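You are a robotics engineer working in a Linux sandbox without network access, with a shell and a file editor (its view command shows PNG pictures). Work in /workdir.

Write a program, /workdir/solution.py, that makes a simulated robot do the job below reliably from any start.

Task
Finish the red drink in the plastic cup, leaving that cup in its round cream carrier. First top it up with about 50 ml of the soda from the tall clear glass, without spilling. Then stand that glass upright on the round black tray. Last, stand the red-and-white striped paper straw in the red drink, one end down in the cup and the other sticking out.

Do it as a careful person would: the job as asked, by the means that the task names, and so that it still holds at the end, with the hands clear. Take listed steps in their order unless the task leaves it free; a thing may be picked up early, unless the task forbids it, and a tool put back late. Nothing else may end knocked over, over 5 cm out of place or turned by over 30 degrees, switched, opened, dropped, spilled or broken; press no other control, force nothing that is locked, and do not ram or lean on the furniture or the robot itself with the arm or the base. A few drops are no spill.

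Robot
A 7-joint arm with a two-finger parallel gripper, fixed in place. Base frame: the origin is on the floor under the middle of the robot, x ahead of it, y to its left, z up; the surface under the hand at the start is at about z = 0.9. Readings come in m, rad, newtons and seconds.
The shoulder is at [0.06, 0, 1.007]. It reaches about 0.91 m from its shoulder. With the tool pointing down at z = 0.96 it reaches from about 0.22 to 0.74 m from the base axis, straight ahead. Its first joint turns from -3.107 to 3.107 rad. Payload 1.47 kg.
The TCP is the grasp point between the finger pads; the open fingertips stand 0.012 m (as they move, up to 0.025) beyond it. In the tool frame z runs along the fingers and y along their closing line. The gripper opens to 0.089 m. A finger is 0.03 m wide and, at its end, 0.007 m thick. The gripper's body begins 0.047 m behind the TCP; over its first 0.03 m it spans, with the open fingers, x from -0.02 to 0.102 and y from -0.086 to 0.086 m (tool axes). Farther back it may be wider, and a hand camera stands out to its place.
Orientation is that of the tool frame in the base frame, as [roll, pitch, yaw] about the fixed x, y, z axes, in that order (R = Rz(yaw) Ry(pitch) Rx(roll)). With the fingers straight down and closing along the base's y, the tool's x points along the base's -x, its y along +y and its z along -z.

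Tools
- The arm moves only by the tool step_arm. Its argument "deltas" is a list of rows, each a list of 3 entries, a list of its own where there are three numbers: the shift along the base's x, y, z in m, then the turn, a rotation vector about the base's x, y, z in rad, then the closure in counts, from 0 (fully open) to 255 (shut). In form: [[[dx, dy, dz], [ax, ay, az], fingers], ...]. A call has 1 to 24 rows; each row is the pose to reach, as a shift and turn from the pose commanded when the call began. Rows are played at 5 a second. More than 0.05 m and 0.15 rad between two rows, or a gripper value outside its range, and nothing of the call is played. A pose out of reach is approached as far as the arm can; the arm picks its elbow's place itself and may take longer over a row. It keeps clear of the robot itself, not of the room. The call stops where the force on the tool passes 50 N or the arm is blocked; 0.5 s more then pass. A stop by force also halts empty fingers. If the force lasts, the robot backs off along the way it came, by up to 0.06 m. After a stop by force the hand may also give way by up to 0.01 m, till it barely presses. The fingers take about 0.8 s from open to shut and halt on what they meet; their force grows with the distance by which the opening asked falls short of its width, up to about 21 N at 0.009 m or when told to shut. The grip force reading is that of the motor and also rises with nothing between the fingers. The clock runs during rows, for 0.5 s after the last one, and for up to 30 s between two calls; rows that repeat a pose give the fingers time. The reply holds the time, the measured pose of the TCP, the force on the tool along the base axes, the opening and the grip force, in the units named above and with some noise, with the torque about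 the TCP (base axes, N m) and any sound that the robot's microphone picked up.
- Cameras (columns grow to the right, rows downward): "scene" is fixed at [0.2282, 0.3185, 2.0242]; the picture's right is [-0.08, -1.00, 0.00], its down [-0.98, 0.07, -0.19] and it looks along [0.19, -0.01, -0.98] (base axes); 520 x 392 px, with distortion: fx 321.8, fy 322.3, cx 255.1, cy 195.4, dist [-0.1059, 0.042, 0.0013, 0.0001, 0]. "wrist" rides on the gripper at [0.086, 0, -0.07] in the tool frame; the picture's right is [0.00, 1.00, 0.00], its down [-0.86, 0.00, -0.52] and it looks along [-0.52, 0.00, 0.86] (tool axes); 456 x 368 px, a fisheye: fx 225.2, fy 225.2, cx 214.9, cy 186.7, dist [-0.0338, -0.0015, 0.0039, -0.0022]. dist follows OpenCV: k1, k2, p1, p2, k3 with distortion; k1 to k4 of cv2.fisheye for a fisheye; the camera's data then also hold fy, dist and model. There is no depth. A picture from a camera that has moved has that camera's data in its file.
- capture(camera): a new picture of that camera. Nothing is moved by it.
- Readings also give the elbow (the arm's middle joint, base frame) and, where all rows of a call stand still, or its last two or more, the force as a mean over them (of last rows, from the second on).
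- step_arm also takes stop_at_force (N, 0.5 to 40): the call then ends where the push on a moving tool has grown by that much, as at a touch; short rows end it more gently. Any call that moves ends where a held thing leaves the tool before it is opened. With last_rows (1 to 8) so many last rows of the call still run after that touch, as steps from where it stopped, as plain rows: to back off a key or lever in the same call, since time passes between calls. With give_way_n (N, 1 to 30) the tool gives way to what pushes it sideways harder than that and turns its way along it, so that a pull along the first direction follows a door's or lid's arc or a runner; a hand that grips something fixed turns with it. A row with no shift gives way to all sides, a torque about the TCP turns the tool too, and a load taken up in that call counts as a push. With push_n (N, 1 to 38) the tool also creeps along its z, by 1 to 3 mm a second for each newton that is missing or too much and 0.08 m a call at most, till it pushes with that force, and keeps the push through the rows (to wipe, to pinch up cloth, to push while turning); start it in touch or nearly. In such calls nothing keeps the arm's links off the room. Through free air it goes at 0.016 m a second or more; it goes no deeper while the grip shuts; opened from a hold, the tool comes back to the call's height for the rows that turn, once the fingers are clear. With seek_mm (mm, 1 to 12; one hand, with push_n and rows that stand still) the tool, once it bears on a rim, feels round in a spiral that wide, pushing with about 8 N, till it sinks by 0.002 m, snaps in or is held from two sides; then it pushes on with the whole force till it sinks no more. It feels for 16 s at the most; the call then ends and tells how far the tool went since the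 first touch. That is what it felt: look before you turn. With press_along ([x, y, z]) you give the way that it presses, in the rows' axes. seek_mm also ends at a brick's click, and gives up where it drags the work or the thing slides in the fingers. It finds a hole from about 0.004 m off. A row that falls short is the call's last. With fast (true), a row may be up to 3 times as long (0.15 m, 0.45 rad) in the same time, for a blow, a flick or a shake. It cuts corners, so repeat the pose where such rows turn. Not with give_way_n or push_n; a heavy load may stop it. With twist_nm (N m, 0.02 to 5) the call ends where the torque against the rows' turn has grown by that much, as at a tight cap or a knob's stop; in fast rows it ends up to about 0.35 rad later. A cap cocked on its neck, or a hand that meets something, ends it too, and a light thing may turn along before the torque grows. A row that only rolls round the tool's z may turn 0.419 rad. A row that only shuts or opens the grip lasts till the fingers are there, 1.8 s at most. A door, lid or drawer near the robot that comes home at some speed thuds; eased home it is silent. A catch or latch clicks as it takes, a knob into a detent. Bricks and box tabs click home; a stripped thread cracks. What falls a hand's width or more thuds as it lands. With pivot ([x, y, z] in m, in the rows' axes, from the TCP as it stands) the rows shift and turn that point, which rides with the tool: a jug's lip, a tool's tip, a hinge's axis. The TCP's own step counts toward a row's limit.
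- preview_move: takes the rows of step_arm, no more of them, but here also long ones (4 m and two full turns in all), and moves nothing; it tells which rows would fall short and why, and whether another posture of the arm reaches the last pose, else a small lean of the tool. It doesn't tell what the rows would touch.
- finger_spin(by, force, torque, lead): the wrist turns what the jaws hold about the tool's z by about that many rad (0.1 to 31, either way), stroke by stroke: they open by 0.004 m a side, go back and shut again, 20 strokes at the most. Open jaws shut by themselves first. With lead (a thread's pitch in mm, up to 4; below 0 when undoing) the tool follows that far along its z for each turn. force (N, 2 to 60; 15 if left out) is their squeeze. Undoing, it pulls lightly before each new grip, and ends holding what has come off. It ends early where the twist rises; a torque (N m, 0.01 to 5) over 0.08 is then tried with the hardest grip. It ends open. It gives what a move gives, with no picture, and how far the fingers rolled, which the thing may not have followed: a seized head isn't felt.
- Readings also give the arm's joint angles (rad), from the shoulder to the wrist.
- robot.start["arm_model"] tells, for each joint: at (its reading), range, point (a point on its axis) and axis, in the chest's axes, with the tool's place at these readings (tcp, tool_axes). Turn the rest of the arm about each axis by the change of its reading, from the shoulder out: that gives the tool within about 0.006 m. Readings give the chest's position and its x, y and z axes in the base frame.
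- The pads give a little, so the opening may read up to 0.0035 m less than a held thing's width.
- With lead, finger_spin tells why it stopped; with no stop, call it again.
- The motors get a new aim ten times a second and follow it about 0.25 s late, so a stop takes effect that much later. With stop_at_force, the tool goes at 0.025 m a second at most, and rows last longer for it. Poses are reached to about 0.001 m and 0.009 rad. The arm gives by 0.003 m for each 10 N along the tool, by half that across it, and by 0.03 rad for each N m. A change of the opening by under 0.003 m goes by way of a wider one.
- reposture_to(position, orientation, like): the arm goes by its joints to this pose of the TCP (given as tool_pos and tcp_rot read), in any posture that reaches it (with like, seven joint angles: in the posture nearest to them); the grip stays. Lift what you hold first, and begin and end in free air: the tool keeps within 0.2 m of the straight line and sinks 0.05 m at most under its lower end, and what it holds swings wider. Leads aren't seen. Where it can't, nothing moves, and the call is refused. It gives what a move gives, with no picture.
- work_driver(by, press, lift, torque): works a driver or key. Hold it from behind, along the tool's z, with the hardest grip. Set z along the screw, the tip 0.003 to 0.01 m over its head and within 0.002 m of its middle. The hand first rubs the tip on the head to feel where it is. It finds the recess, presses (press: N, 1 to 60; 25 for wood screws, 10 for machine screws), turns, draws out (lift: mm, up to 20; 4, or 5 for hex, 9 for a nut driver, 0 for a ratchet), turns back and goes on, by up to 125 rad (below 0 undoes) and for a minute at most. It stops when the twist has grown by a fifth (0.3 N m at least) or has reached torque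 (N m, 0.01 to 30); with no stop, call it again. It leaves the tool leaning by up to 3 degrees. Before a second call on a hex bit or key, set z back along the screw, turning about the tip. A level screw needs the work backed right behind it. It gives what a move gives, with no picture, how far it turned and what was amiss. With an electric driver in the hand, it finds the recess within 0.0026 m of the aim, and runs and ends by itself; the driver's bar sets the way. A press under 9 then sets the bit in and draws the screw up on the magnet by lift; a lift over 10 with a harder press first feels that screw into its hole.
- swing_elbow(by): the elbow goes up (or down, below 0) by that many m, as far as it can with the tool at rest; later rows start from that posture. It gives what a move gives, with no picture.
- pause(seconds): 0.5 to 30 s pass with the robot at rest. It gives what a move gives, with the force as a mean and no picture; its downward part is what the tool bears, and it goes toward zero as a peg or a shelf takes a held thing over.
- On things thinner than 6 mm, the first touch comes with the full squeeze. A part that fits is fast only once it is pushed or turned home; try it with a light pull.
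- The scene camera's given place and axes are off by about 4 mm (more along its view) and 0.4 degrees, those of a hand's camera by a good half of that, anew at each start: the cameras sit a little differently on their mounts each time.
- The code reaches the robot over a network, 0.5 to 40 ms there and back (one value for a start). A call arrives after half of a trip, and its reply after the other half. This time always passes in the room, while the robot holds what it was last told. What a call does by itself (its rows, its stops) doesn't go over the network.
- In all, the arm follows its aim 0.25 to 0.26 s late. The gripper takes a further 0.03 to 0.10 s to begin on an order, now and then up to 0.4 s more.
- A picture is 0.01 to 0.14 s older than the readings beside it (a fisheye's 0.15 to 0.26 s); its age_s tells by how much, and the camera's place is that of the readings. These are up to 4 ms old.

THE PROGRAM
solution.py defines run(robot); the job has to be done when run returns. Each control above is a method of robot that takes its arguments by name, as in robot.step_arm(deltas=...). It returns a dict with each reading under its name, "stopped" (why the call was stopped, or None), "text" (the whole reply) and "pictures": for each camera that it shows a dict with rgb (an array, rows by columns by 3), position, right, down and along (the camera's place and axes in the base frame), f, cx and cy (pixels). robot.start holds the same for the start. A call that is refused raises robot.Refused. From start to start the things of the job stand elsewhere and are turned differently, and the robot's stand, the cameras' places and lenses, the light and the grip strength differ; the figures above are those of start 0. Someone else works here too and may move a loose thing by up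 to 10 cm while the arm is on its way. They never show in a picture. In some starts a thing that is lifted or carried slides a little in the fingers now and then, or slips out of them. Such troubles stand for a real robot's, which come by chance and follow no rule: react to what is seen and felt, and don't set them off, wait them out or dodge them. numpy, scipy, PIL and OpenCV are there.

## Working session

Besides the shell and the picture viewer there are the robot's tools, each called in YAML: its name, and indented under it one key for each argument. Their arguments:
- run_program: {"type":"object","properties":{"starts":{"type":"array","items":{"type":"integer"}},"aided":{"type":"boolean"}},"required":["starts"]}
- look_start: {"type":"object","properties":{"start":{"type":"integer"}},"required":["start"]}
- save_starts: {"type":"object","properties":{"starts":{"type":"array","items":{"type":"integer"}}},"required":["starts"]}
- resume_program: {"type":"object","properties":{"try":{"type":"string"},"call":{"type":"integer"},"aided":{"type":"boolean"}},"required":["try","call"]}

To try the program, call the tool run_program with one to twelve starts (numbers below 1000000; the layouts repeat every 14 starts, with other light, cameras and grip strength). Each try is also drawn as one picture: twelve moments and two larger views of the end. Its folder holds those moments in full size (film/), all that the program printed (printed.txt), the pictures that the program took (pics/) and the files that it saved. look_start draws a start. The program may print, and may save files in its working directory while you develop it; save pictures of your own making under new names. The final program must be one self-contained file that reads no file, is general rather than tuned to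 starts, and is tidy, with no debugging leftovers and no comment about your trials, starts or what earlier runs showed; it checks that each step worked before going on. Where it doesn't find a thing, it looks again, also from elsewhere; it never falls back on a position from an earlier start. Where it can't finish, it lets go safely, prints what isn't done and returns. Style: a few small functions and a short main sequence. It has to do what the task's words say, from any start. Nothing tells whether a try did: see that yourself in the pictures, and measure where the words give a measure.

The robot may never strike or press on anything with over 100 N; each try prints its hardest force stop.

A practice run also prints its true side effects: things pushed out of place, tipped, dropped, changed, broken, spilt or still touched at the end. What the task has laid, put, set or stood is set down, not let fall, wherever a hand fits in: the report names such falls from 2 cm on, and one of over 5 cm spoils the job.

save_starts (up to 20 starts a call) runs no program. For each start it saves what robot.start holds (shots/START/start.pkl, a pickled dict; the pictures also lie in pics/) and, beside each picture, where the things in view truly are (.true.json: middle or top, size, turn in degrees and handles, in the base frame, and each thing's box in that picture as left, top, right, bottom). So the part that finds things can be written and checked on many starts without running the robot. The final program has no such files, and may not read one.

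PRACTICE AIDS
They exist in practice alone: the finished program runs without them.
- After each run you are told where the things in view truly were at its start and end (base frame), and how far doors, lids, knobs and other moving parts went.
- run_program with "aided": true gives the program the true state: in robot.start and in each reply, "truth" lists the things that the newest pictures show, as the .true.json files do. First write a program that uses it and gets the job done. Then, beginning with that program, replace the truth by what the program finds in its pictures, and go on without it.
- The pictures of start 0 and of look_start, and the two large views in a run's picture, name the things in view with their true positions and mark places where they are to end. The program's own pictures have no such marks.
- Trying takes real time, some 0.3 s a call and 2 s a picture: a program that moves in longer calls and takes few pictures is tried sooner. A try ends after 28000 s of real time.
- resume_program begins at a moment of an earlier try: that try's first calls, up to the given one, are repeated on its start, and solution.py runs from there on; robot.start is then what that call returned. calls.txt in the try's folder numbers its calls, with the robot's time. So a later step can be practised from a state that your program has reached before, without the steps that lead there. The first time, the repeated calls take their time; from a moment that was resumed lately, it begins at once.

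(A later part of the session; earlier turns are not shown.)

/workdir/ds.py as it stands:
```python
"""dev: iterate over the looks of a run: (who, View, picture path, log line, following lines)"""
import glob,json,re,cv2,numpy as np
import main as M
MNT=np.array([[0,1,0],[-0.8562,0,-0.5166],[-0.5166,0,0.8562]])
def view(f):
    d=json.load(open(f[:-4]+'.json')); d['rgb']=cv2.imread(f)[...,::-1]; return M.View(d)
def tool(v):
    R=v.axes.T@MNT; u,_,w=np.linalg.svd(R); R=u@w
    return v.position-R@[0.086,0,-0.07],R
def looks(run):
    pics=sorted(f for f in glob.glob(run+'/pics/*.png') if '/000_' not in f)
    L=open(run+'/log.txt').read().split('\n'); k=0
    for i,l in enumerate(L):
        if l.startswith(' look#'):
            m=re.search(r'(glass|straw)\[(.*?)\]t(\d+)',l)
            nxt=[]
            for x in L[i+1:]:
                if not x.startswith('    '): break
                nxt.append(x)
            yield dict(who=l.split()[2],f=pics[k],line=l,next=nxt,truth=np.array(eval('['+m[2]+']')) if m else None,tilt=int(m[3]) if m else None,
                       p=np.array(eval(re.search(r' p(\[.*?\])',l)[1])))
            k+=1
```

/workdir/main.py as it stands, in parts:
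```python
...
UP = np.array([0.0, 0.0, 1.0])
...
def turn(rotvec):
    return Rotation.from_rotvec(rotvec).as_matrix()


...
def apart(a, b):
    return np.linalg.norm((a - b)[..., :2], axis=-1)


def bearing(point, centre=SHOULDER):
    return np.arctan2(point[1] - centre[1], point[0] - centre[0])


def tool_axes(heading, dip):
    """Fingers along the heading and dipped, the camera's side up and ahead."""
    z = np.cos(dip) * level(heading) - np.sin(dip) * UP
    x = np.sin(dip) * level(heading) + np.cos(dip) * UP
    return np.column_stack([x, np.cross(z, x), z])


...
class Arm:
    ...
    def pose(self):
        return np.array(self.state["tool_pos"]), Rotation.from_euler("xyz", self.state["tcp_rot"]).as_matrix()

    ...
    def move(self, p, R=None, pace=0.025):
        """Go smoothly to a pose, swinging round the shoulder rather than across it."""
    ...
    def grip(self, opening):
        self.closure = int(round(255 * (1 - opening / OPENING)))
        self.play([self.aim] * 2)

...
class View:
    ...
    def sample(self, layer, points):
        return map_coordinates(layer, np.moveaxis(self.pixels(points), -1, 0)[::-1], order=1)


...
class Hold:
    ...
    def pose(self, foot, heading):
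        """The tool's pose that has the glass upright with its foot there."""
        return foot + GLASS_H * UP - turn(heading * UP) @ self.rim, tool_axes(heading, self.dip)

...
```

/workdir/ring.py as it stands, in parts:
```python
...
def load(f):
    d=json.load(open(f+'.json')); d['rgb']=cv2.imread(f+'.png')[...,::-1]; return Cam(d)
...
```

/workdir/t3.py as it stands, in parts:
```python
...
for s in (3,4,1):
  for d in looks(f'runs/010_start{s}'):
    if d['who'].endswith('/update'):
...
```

View /tmp/m.png

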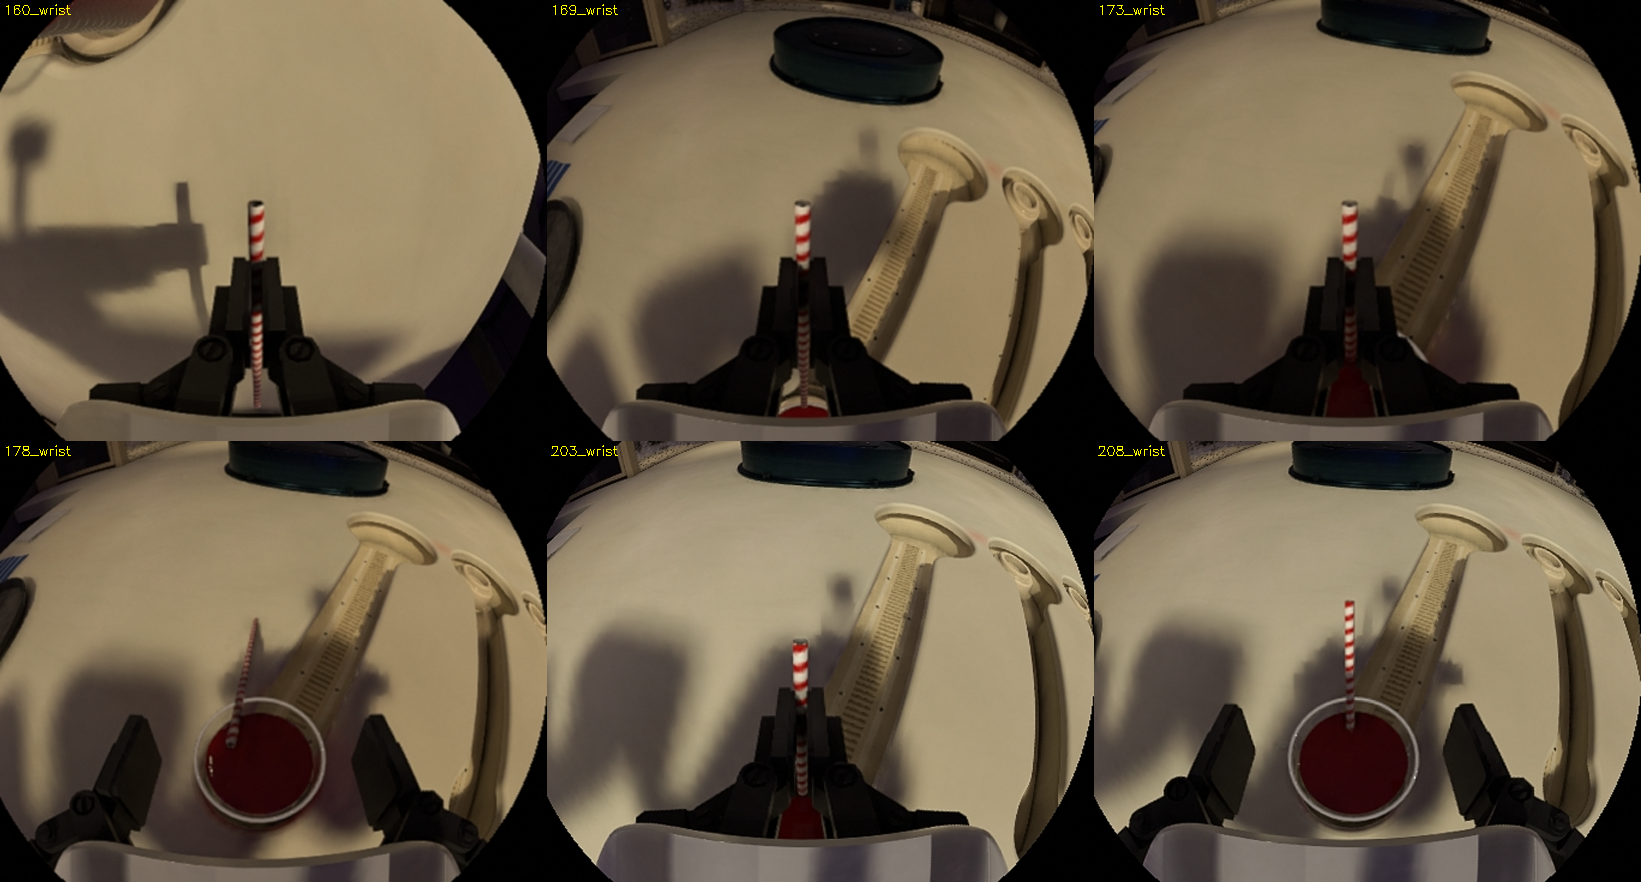

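```bash
cd /workdir && cat > solution.py <<'EOF'
import numpy as np
from scipy.spatial.transform import Rotation
def run(robot):
    s=robot.start
    R=Rotation.from_euler('xyz',s['tcp_rot']).as_matrix()
    def show(tag,r):
        c=robot.capture(camera='wrist')
        t=[x for x in c.get('truth',[]) if 'straw' in x['name']]
        print(tag,r['time'],r['tool_pos'],r['grip_width'],r['ft_force'],t and (t[0]['centre'],t[0]['tilt'],t[0]['foot_top_z']))
    show('start',s)
    c=int(round(255*(1-0.03/0.089)))
    show('open',robot.step_arm(deltas=[[[0,0,0],[0,0,0],c]]*2))
    n=7
    show('back',robot.step_arm(deltas=[[(-0.06*t*R[:,2]).tolist(),[0,0,0],c] for t in (1-np.cos(np.pi*np.arange(1,n+1)/n))/2]))
    show('wide',robot.step_arm(deltas=[[[0,0,0],[0,0,0],0]]*2))
    for i in range(3): show('wait',robot.pause(seconds=1))
EOF
```

```text
(no output)
```

resume_program:
  try: "010_start3"
  call: 145
  aided: true

```text
start 3: the program ran to its end; ended at 593 s after 13 calls; force stops 0; side effects: none; picture: runs/012_start3/film.png
truly, at the start (base frame, m): tall glass middle [0.711, 0.459, 0.975], turned -79.0 degrees; red cup middle [0.709, 0.133, 0.911], turned -44.0 degrees; tray top [0.255, 0.582, 0.905], turned 37.0 degrees; paper straw middle [0.502, 0.248, 0.903], turned 128.0 degrees
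truly, at the end (base frame, m): tall glass middle [0.253, 0.579, 0.98], turned -29.0 degrees; red cup middle [0.709, 0.133, 0.911], turned -44.0 degrees; tray top [0.255, 0.582, 0.905], turned 37.0 degrees; paper straw middle [0.72, 0.157, 0.948], turned -119.0 degrees; lane one cup carrier middle [0.708, 0.134, 0.836], slid to 0.587 (shut 0.0, open 0.587)
truly, parts that move: lane one cup carrier slides from 0 (shut) to 587 (open) mm: 587 at the start, 587 to 587 on the way, 587 at the end
start 583.6 [0.7228, 0.1621, 1.0166] 0.0056 [0.6, -0.5, 0.3] ([0.72, 0.157, 0.954], 68, [0.864, 1.044])
open 585.0 [0.7228, 0.162, 1.0166] 0.0299 [-0.2, 0.3, -0.1] ([0.72, 0.157, 0.948], 64, [0.861, 1.034])
back 587.0 [0.6964, 0.1141, 1.042] 0.0299 [0.2, 0.7, 0.5] ([0.72, 0.157, 0.948], 64, [0.861, 1.034])
wide 588.6 [0.6964, 0.1142, 1.0426] 0.0891 [-0.3, 0.4, -0.2] ([0.72, 0.157, 0.948], 64, [0.861, 1.034])
wait 590.1 [0.6964, 0.1143, 1.0426] 0.0891 [0.7, 0.5, 0.2] ([0.72, 0.157, 0.948], 64, [0.861, 1.034])
wait 591.7 [0.6964, 0.1143, 1.0426] 0.0891 [0.4, -0.1, 0.5] ([0.72, 0.157, 0.948], 64, [0.861, 1.034])
wait 593.3 [0.6964, 0.1143, 1.0426] 0.0891 [-0.1, 0.3, 0.4] ([0.72, 0.157, 0.948], 64, [0.861, 1.034])
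```

```bash
cd /workdir && cat > exp2.py <<'EOF'

np.set_printoptions(precision=4,suppress=True)
class A2(Arm):
    def __init__(s,robot):
        s.robot,s.state=robot,robot.start; s.aim,s.closure=s.pose(),252
def run(robot):
    arm=A2(robot); p0,R0=arm.aim; h=bearing(R0[:,2],np.zeros(3)); cup=np.array([0.709,0.133,0]); rng=np.random.default_rng(SEED)
    def straw():
        c=robot.capture(camera='wrist'); t=[x for x in c.get('truth',[]) if 'straw' in x['name']][0]
        f=t['foot_top_z']; lean=np.arccos(min(1,(f[1]-f[0]-0.0027)/0.197))
        return np.array(t['centre']),lean,f
    for i in range(N):
        d=rng.uniform(-1,1,3)*[0.004,0.004,0.003]
        arm.move(p0+turn(h*UP)@d,R0)
        c0,l0,f0=straw()
        arm.grip(0.03)
        c,l,f=straw()
        print(i,'d',(d*1000).round(0),'before',(turn(-h*UP)@(c0-cup)),round(np.degrees(l0)),f0[0],'after',turn(-h*UP)@(c-cup),round(np.degrees(l)),f[0])
        if c[2]>0.955 or apart(c,cup)>0.04: break
        R=tool_axes(h,l); arm.move(c+R@[0.0585,0,-0.021],R); arm.grip(0.001)
SEED,N=1,24
EOF
cat main.py exp2.py > solution.py
```

```text
(no output)
```

resume_program:
  try: "010_start3"
  call: 145
  aided: true

```text
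start 3: the program ran to its end; ended at 696 s after 144 calls; force stops 0; side effects: straw is still touched; picture: runs/013_start3/film.png
truly, at the start (base frame, m): tall glass middle [0.711, 0.459, 0.975], turned -79.0 degrees; red cup middle [0.709, 0.133, 0.911], turned -44.0 degrees; tray top [0.255, 0.582, 0.905], turned 37.0 degrees; paper straw middle [0.502, 0.248, 0.903], turned 128.0 degrees
truly, at the end (base frame, m): tall glass middle [0.253, 0.579, 0.98], turned -29.0 degrees; red cup middle [0.709, 0.132, 0.911], turned -44.0 degrees; paper straw middle [0.723, 0.155, 0.948], turned -118.0 degrees; lane one cup carrier middle [0.708, 0.134, 0.836], slid to 0.587 (shut 0.0, open 0.587)
truly, parts that move: lane one cup carrier slides from 0 (shut) to 587 (open) mm: 587 at the start, 587 to 587 on the way, 587 at the end
0 d [ 0.  4. -2.] before [0.0267 0.0053 0.951 ] 25 0.861 after [0.0267 0.0053 0.948 ] 30 0.861
1 d [ 4. -2. -0.] before [ 0.0273 -0.0001  0.954 ] 27 0.865 after [ 0.0264 -0.0005  0.947 ] 31 0.861
2 d [ 3. -1.  0.] before [0.0268 0.0008 0.955 ] 26 0.865 after [ 0.0264 -0.0005  0.947 ] 31 0.861
3 d [-4.  2.  0.] before [0.0218 0.0038 0.956 ] 26 0.866 after [0.0259 0.0026 0.948 ] 30 0.861
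4 d [-1.  2. -1.] before [0.0249 0.0043 0.954 ] 27 0.864 after [0.0263 0.0039 0.948 ] 30 0.861
5 d [-0. -3. -1.] before [ 0.0251 -0.0001  0.953 ] 27 0.864 after [ 0.0264 -0.0005  0.947 ] 31 0.861
6 d [-2. -2.  2.] before [ 0.0228 -0.0002  0.957 ] 26 0.867 after [ 0.0264 -0.0005  0.947 ] 30 0.861
7 d [-2. -0.  3.] before [0.0241 0.0016 0.958 ] 27 0.869 after [0.0259 0.0026 0.948 ] 30 0.861
8 d [4. 2. 0.] before [0.0285 0.004  0.955 ] 27 0.866 after [0.0259 0.0026 0.948 ] 30 0.861
9 d [-2. -3.  3.] before [ 0.0233 -0.0011  0.958 ] 27 0.868 after [ 0.0269 -0.0014  0.947 ] 31 0.861
10 d [ 0. -3.  1.] before [ 0.0255 -0.001   0.956 ] 26 0.866 after [ 0.0269 -0.0014  0.947 ] 31 0.861
11 d [2. 1. 3.] before [0.0268 0.003  0.958 ] 27 0.869 after [0.0263 0.0017 0.948 ] 30 0.861
12 d [-4.  0. -0.] before [0.0219 0.0016 0.955 ] 27 0.866 after [0.0263 0.0017 0.948 ] 30 0.861
13 d [-4.  1.  2.] before [0.0214 0.0024 0.957 ] 27 0.868 after [0.0254 0.0035 0.948 ] 30 0.861
14 d [ 1. -2.  2.] before [0.0259 0.0003 0.957 ] 27 0.868 after [ 0.0264 -0.0005  0.947 ] 31 0.861
15 d [0. 0. 2.] before [0.025  0.0021 0.957 ] 27 0.867 after [0.0263 0.0017 0.948 ] 30 0.861
16 d [-3.  3.  1.] before [0.0222 0.0051 0.955 ] 27 0.866 after [0.0263 0.0039 0.948 ] 30 0.861
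17 d [ 2. -2.  2.] before [ 0.0273 -0.0001  0.957 ] 27 0.868 after [ 0.0264 -0.0005  0.947 ] 31 0.861
18 d [-2. -3.  2.] before [ 0.0224 -0.0016  0.957 ] 27 0.867 after [ 0.026  -0.0019  0.947 ] 31 0.861
19 d [ 3.  3. -0.] before [0.028  0.0049 0.955 ] 27 0.865 after [0.0263 0.0039 0.948 ] 30 0.861
20 d [-2. -4.  1.] before [ 0.0224 -0.0016  0.955 ] 27 0.866 after [ 0.026  -0.0019  0.947 ] 31 0.861
21 d [ 2.  3. -1.] before [0.0272 0.0044 0.954 ] 27 0.864 after [0.0259 0.0026 0.948 ] 30 0.861
22 d [-2.  1.  2.] before [0.0232 0.0034 0.957 ] 27 0.867 after [0.0254 0.0035 0.948 ] 30 0.861
23 d [ 4. -3. -0.] before [ 0.0282 -0.0018  0.954 ] 27 0.865 after [ 0.026  -0.0019  0.947 ] 30 0.861
```

```bash
cd /workdir
cat > t4.py <<'EOF'
from ds import *
from main import *
import matplotlib; matplotlib.use('Agg'); import matplotlib.pyplot as plt
fig,ax=plt.subplots(6,2,figsize=(18,12)); k=0
for s in (1,3,4,5,6):
  for d in looks(f'runs/010_start{s}'):
    if d['who']=='straw_to_cup/take_straw' and d['p'][2]<0.94:
        v=view(d['f']); p,R=tool(v); x=np.arange(-0.16,0.07,0.0005); y=np.arange(-0.008,0.0081,0.0005)
        pts=p+np.stack(np.broadcast_arrays(x[None],y[:,None],p[2]-0.905),-1)@R.T
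        red=v.sample(v.image[...,0]-v.image[...,1],pts)
        ax[k,0].imshow(np.stack([np.exp(v.sample(v.image[...,c],pts))-10 for c in range(3)],-1).clip(0,255)/255,extent=[x[0],x[-1],y[-1],y[0]])
        hp=red-gaussian_filter(red,(0,12)); j=(hp**2).sum(1).argmax(); ax[k,1].plot(x,red[j]); ax[k,1].grid()
        Ps=np.arange(0.006,0.02,0.00005); sc=[abs((hp[j]*np.exp(2j*np.pi*x/P)).mean()) for P in Ps]
        print(s,d['f'],y[j],Ps[np.argmax(sc)],max(sc),(d['truth']-p)@R); k+=1
plt.tight_layout(); plt.savefig('/tmp/m.png',dpi=85)
EOF
time python3 t4.py
```

```text
Traceback (most recent call last):
  File "/workdir/t4.py", line 3, in <module>
    import matplotlib; matplotlib.use('Agg'); import matplotlib.pyplot as plt
    ^^^^^^^^^^^^^^^^^
ModuleNotFoundError: No module named 'matplotlib'

real	0m1.395s
user	0m1.097s
sys	0m0.199s
```

View /tmp/m.png

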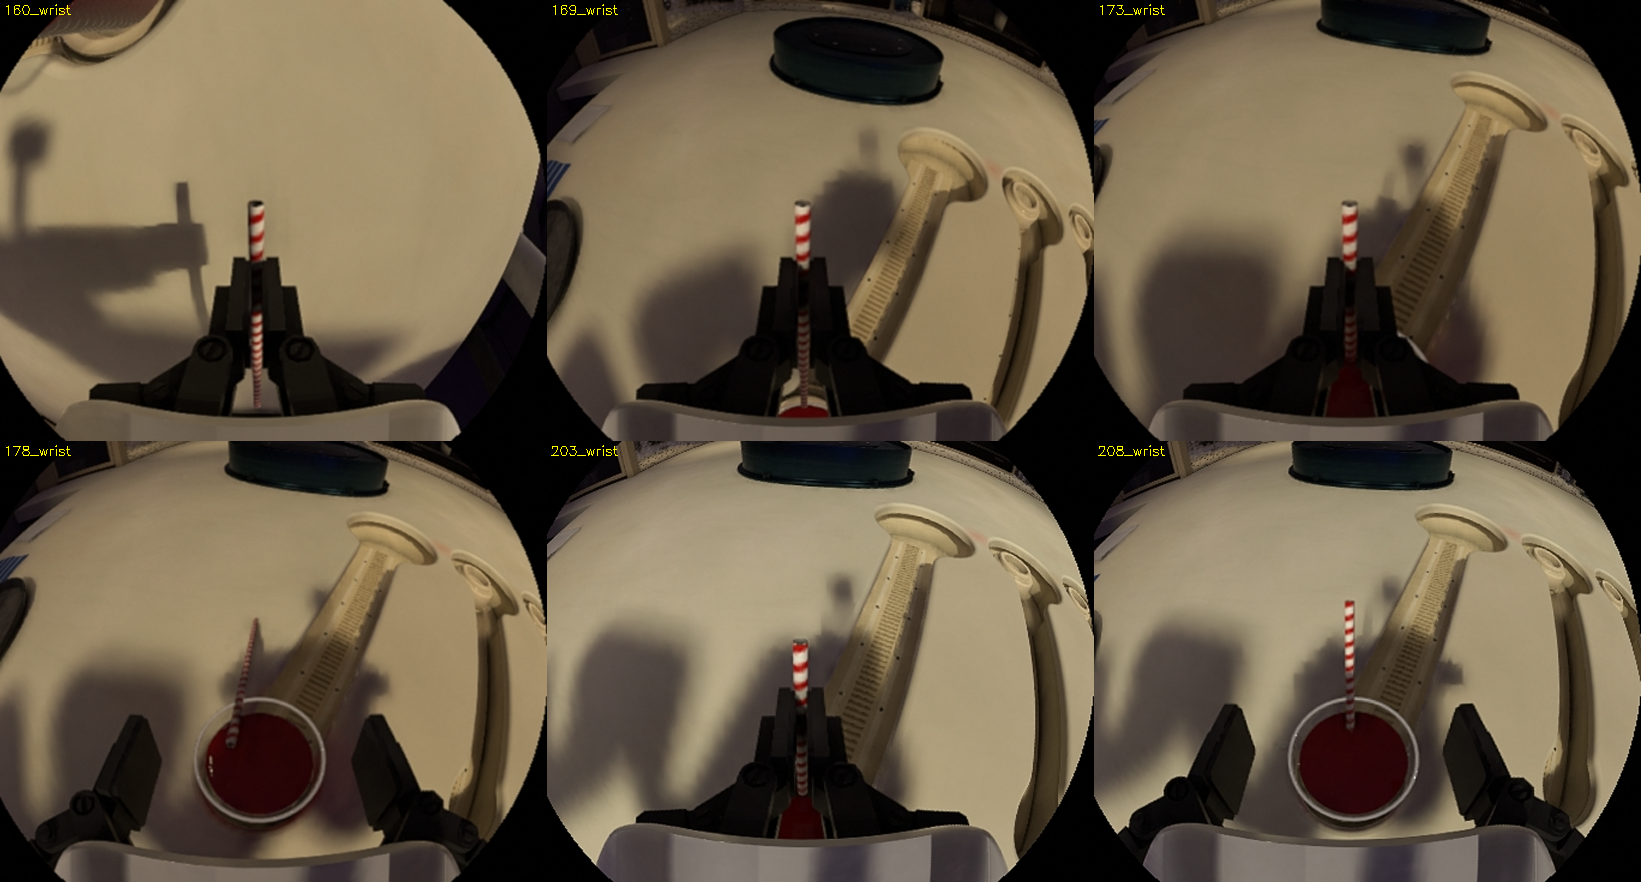

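```bash
cd /workdir && cat > t4.py <<'EOF'
from ds import *
from main import *
rows=[]
for s in (1,3,4,5,6):
  for d in looks(f'runs/010_start{s}'):
    if d['who']=='straw_to_cup/take_straw' and d['p'][2]<0.94:
        v=view(d['f']); p,R=tool(v); x=np.arange(-0.16,0.07,0.0005); y=np.arange(-0.008,0.0081,0.0005)
        pts=p+np.stack(np.broadcast_arrays(x[None],y[:,None],p[2]-0.905),-1)@R.T
        red=v.sample(v.image[...,0]-v.image[...,1],pts)
        im=np.stack([np.exp(v.sample(v.image[...,c],pts))-10 for c in (2,1,0)],-1).clip(0,255)/255
        im=cv2.resize((255*im**0.6).astype(np.uint8),None,fx=3,fy=3)
        hp=red-gaussian_filter(red,(0,12)); j=(hp**2).sum(1).argmax()
        g=np.full((90,im.shape[1],3),255,np.uint8); cv2.polylines(g,[np.c_[3*np.arange(len(x)),80-red[j]*50].astype(np.int32)],False,(0,0,200))
        for t in np.arange(-0.16,0.07,0.02): cv2.putText(g,'%d'%round(t*1000),(int((t+0.16)*6000),12),0,0.4,(0,0,0))
        rows+=[im,g]
        Ps=np.arange(0.006,0.02,0.00005); sc=[abs((hp[j]*np.exp(2j*np.pi*x/P)).mean()) for P in Ps]
        print(s,d['f'],y[j].round(4),Ps[np.argmax(sc)],max(sc),((d['truth']-p)@R).round(4))
cv2.imwrite('/tmp/m.png',np.vstack(rows))
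EOF
time python3 t4.py
```

```text
1 runs/010_start1/pics/185_wrist.png 0.0 0.008499999999999985 0.10686588733533756 [-0.0585  0.0009  0.023 ]
3 runs/010_start3/pics/157_wrist.png -0.0015 0.009549999999999979 0.11715166830210987 [-0.0586 -0.0005  0.0232]
4 runs/010_start4/pics/187_wrist.png -0.0025 0.008849999999999983 0.12612611671324983 [-0.0605  0.      0.023 ]
5 runs/010_start5/pics/154_wrist.png -0.0015 0.008449999999999985 0.07439259220301511 [-0.0561  0.0004  0.0226]
6 runs/010_start6/pics/154_wrist.png -0.003 0.00924999999999998 0.09522044034660694 [-0.061  -0.0003  0.023 ]
real	0m1.394s
user	0m1.425s
sys	0m0.154s
```

View /tmp/m.png

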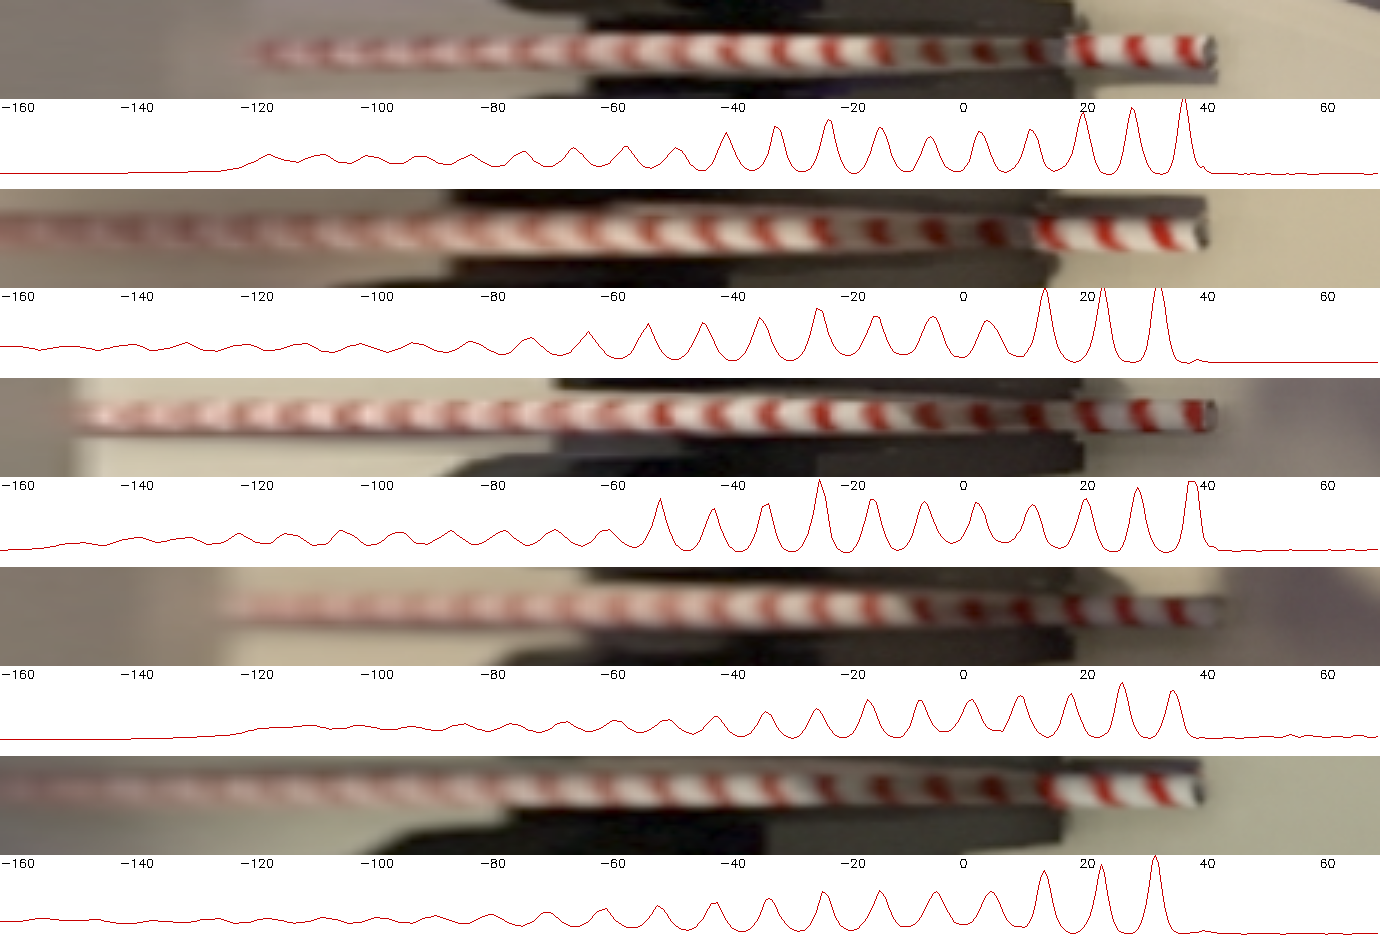

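```bash
cd /workdir && grep -A1 -E "straw" runs/010_start4/log.txt | cut -c1-190 | grep -v "^--" | head -24; cat t1.py; python3 - <<'EOF'
import json,glob,numpy as np
for s in range(14):
    f=[x for x in glob.glob(f'/workdir/shots/{s}/**/*.true.json',recursive=True) if 'scene' in x][0]
    T={t['name']:t for t in json.load(open(f))['things']}
    o=f'{s:2d} '
    for n in ('tall glass','red cup','tray','paper straw'):
        if n in T:
            c=np.array(T[n].get('centre',T[n].get('top'))); o+=f"{n[-5:]} r{np.hypot(c[0]-.06,c[1]):.2f} b{np.degrees(np.arctan2(c[1],c[0]-.06)):4.0f} | "
    print(o, T.get('paper straw',{}).get('yaw'))
EOF
```

```text
    find_straw -> (array([ 0.328, -0.082,  0.   ]), array([0.618, 0.787, 0.   ])) 
 repost 10.6 [-0.923  0.202 -0.028  1.379  0.578  1.321 -1.215] like [-0.945  0.201  0.     1.383  0.567  1.315 -1.214] None
 look#130 701.4 take_straw/hover_over_straw wrist p[0.322, -0.0889, 1.0803] q[-0.3 -0.7 -0.   2.3 -0.   1.5 -1.2] w0.0891 straw[0.325, -0.093, 0.903]t0
    find_straw -> (array([ 0.325, -0.089,  0.   ]), array([0.617, 0.787, 0.   ])) 
 look#134 707.6 straw_to_cup/take_straw wrist p[0.3617, -0.0425, 0.9748] q[-0.3 -0.6  0.1  2.5  0.1  1.2 -1.1] w0.0303 straw[0.414, -0.093, 0.903]t157
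    find_straw -> (array([ 0.414, -0.089,  0.   ]), array([0.613, 0.79 , 0.   ])) 
straw_to_cup: the straw has been moved
 look#142 719.7 take_straw/hover_over_straw wrist p[0.319, -0.0979, 1.0799] q[-0.3 -0.7 -0.   2.3 -0.   1.5 -1.2] w0.0889 straw[0.414, -0.093, 0.903]t157
    find_straw -> (array([ 0.414, -0.089,  0.   ]), array([0.615, 0.788, 0.   ])) 
 look#147 727.1 take_straw/hover_over_straw wrist p[0.4082, -0.0962, 1.0805] q[-0.3 -0.4  0.   2.1  0.   1.4 -1.2] w0.0885 straw[0.414, -0.093, 0.903]t157
    find_straw -> (array([ 0.414, -0.089,  0.   ]), array([0.616, 0.788, 0.   ])) 
 look#151 733.5 straw_to_cup/take_straw wrist p[0.451, -0.0415, 0.9758] q[-0.2 -0.3  0.1  2.3  0.   1.1 -1. ] w0.0303 straw[0.414, -0.093, 0.903]t157
    find_straw -> (array([ 0.414, -0.09 ,  0.   ]), array([0.616, 0.788, 0.   ])) 
 !play 738.5 take_straw/touch_down stopped in row 9: the force on the tool changed by as much as was asked; the commanded pose now lies on the row's line, as far along as the tool got F [-0.
 look#157 741.5 straw_to_cup/take_straw wrist p[0.4503, -0.0436, 0.9261] q[-0.2 -0.2  0.1  2.4  0.   1.  -1. ] w0.0059 straw[0.412, -0.092, 0.903]t159
 look#160 744.5 take_straw/check_straw wrist p[0.4504, -0.041, 0.967] q[-0.2 -0.3  0.1  2.3  0.   1.1 -1. ] w0.0059 straw[0.412, -0.089, 0.944]t159
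 look#164 749.1 straw_to_cup/check_straw wrist p[0.4499, -0.0418, 1.1205] q[-0.2 -0.3  0.1  1.9  0.   1.5 -0.9] w0.0059 straw[0.406, -0.084, 1.097]t159
 look#168 759.6 straw_to_cup/check_straw wrist p[0.6407, -0.3868, 1.1424] q[-0.6  0.3 -0.3  1.5  1.3  1.  -1.6] w0.0059 straw[0.635, -0.388, 1.077]t114
 look#172 767.5 straw_to_cup/check_straw wrist p[0.5807, -0.3987, 1.0177] q[-0.7  0.3 -0.2  1.8  1.5  1.  -2. ] w0.0059 straw[0.575, -0.4, 0.952]t114
 look#177 773.9 attempt/straw_to_cup wrist p[0.5275, -0.408, 1.0431] q[-0.7  0.2 -0.3  1.9  1.4  1.1 -2. ] w0.0885 straw[0.571, -0.401, 0.948]t118
in cup 0.23199329
from main import *
import pickle,json,time,types
np.set_printoptions(precision=2,suppress=True,linewidth=200)
for s in range(14):
    d=pickle.load(open(f'shots/{s}/start.pkl','rb')); job=Job(types.SimpleNamespace(start=d)); v=View(d['pictures']['scene'])
    t0=time.time()
    job.cup,job.glass,job.tray=find_cup(v),find_glass(v),find_tray(v); st=find_straw(v)
    if job.glass is None: print(s,'no glass'); continue
    out=[]
    for side in (1,-1):
        for (h,r),spot in ((stand_heading(job,job.glass,side),job.glass),(pour_heading(job,side),job.cup),(stand_heading(job,job.tray,side),job.tray)):
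            out.append('%4.0f:%5.2f'%(np.degrees(h-bearing(spot)),r))
    job.glass=job.tray
    p,R=straw_grasp(job,*st)
    print(s,*out,job.arm.chain.posture(p,R),'%.2f'%job.arm.chain.ease(p,R,job.obstacles()),'%.1f'%(time.time()-t0))
for t in range(0,91,10):
    h=Hold(); p,R=h.pour_pose(job.cup,0,1,np.radians(t)); a=(p+R@tool_axes(0,h.dip).T@(h.rim+[0,-GLASS_R,0]))
    h.rim[2]=0.05; p2,R=h.pour_pose(job.cup,0,1,np.radians(t)); b=(p2+R@tool_axes(0,h.dip).T@(h.rim+[0,-GLASS_R,0]))
    print(t,(a-job.cup)*1000,p[2],(b-job.cup)*1000)
 0 glass r0.65 b  42 | d cup r0.68 b  17 | tray r0.64 b  74 | straw r0.46 b  33 |  166.0
 1 glass r0.70 b  41 | d cup r0.68 b  17 | tray r0.73 b  66 | straw r0.40 b  63 |  -27.0
 2 glass r0.53 b  48 | d cup r0.64 b  15 | tray r0.69 b  72 | straw r0.39 b  61 |  -46.0
 3 glass r0.80 b  35 | d cup r0.66 b  12 | tray r0.61 b  71 | straw r0.51 b  29 |  128.0
 4 glass r0.40 b -14 | d cup r0.63 b -40 | tray r0.49 b  26 | straw r0.28 b -19 |  -128.0
 5 glass r0.48 b -15 | d cup r0.63 b -40 | tray r0.39 b  36 | straw r0.31 b -35 |  46.0
 6 glass r0.79 b  32 | d cup r0.69 b   8 | tray r0.63 b  52 | straw r0.31 b  24 |  125.0
 7 glass r0.58 b  22 | d cup r0.69 b   8 | tray r0.62 b  68 | straw r0.43 b  35 |  -29.0
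 8 glass r0.57 b  42 | d cup r0.66 b  12 | tray r0.58 b  75 | straw r0.43 b  47 |  14.0
 9 glass r0.56 b  44 | d cup r0.66 b  12 | tray r0.47 b  84 | straw r0.38 b  44 |  67.0
10 glass r0.44 b -37 | d cup r0.67 b -43 | tray r0.64 b  15 | straw r0.26 b -25 |  59.0
11 glass r0.72 b  32 | d cup r0.66 b  12 | tray r0.45 b  80 | straw r0.33 b  37 |  95.0
12 glass r0.45 b  35 | d cup r0.66 b  12 | tray r0.72 b  74 | straw r0.44 b  24 |  -132.0
13 glass r0.62 b  39 | d cup r0.66 b  12 | tray r0.47 b  80 | straw r0.42 b  38 |  56.0
```

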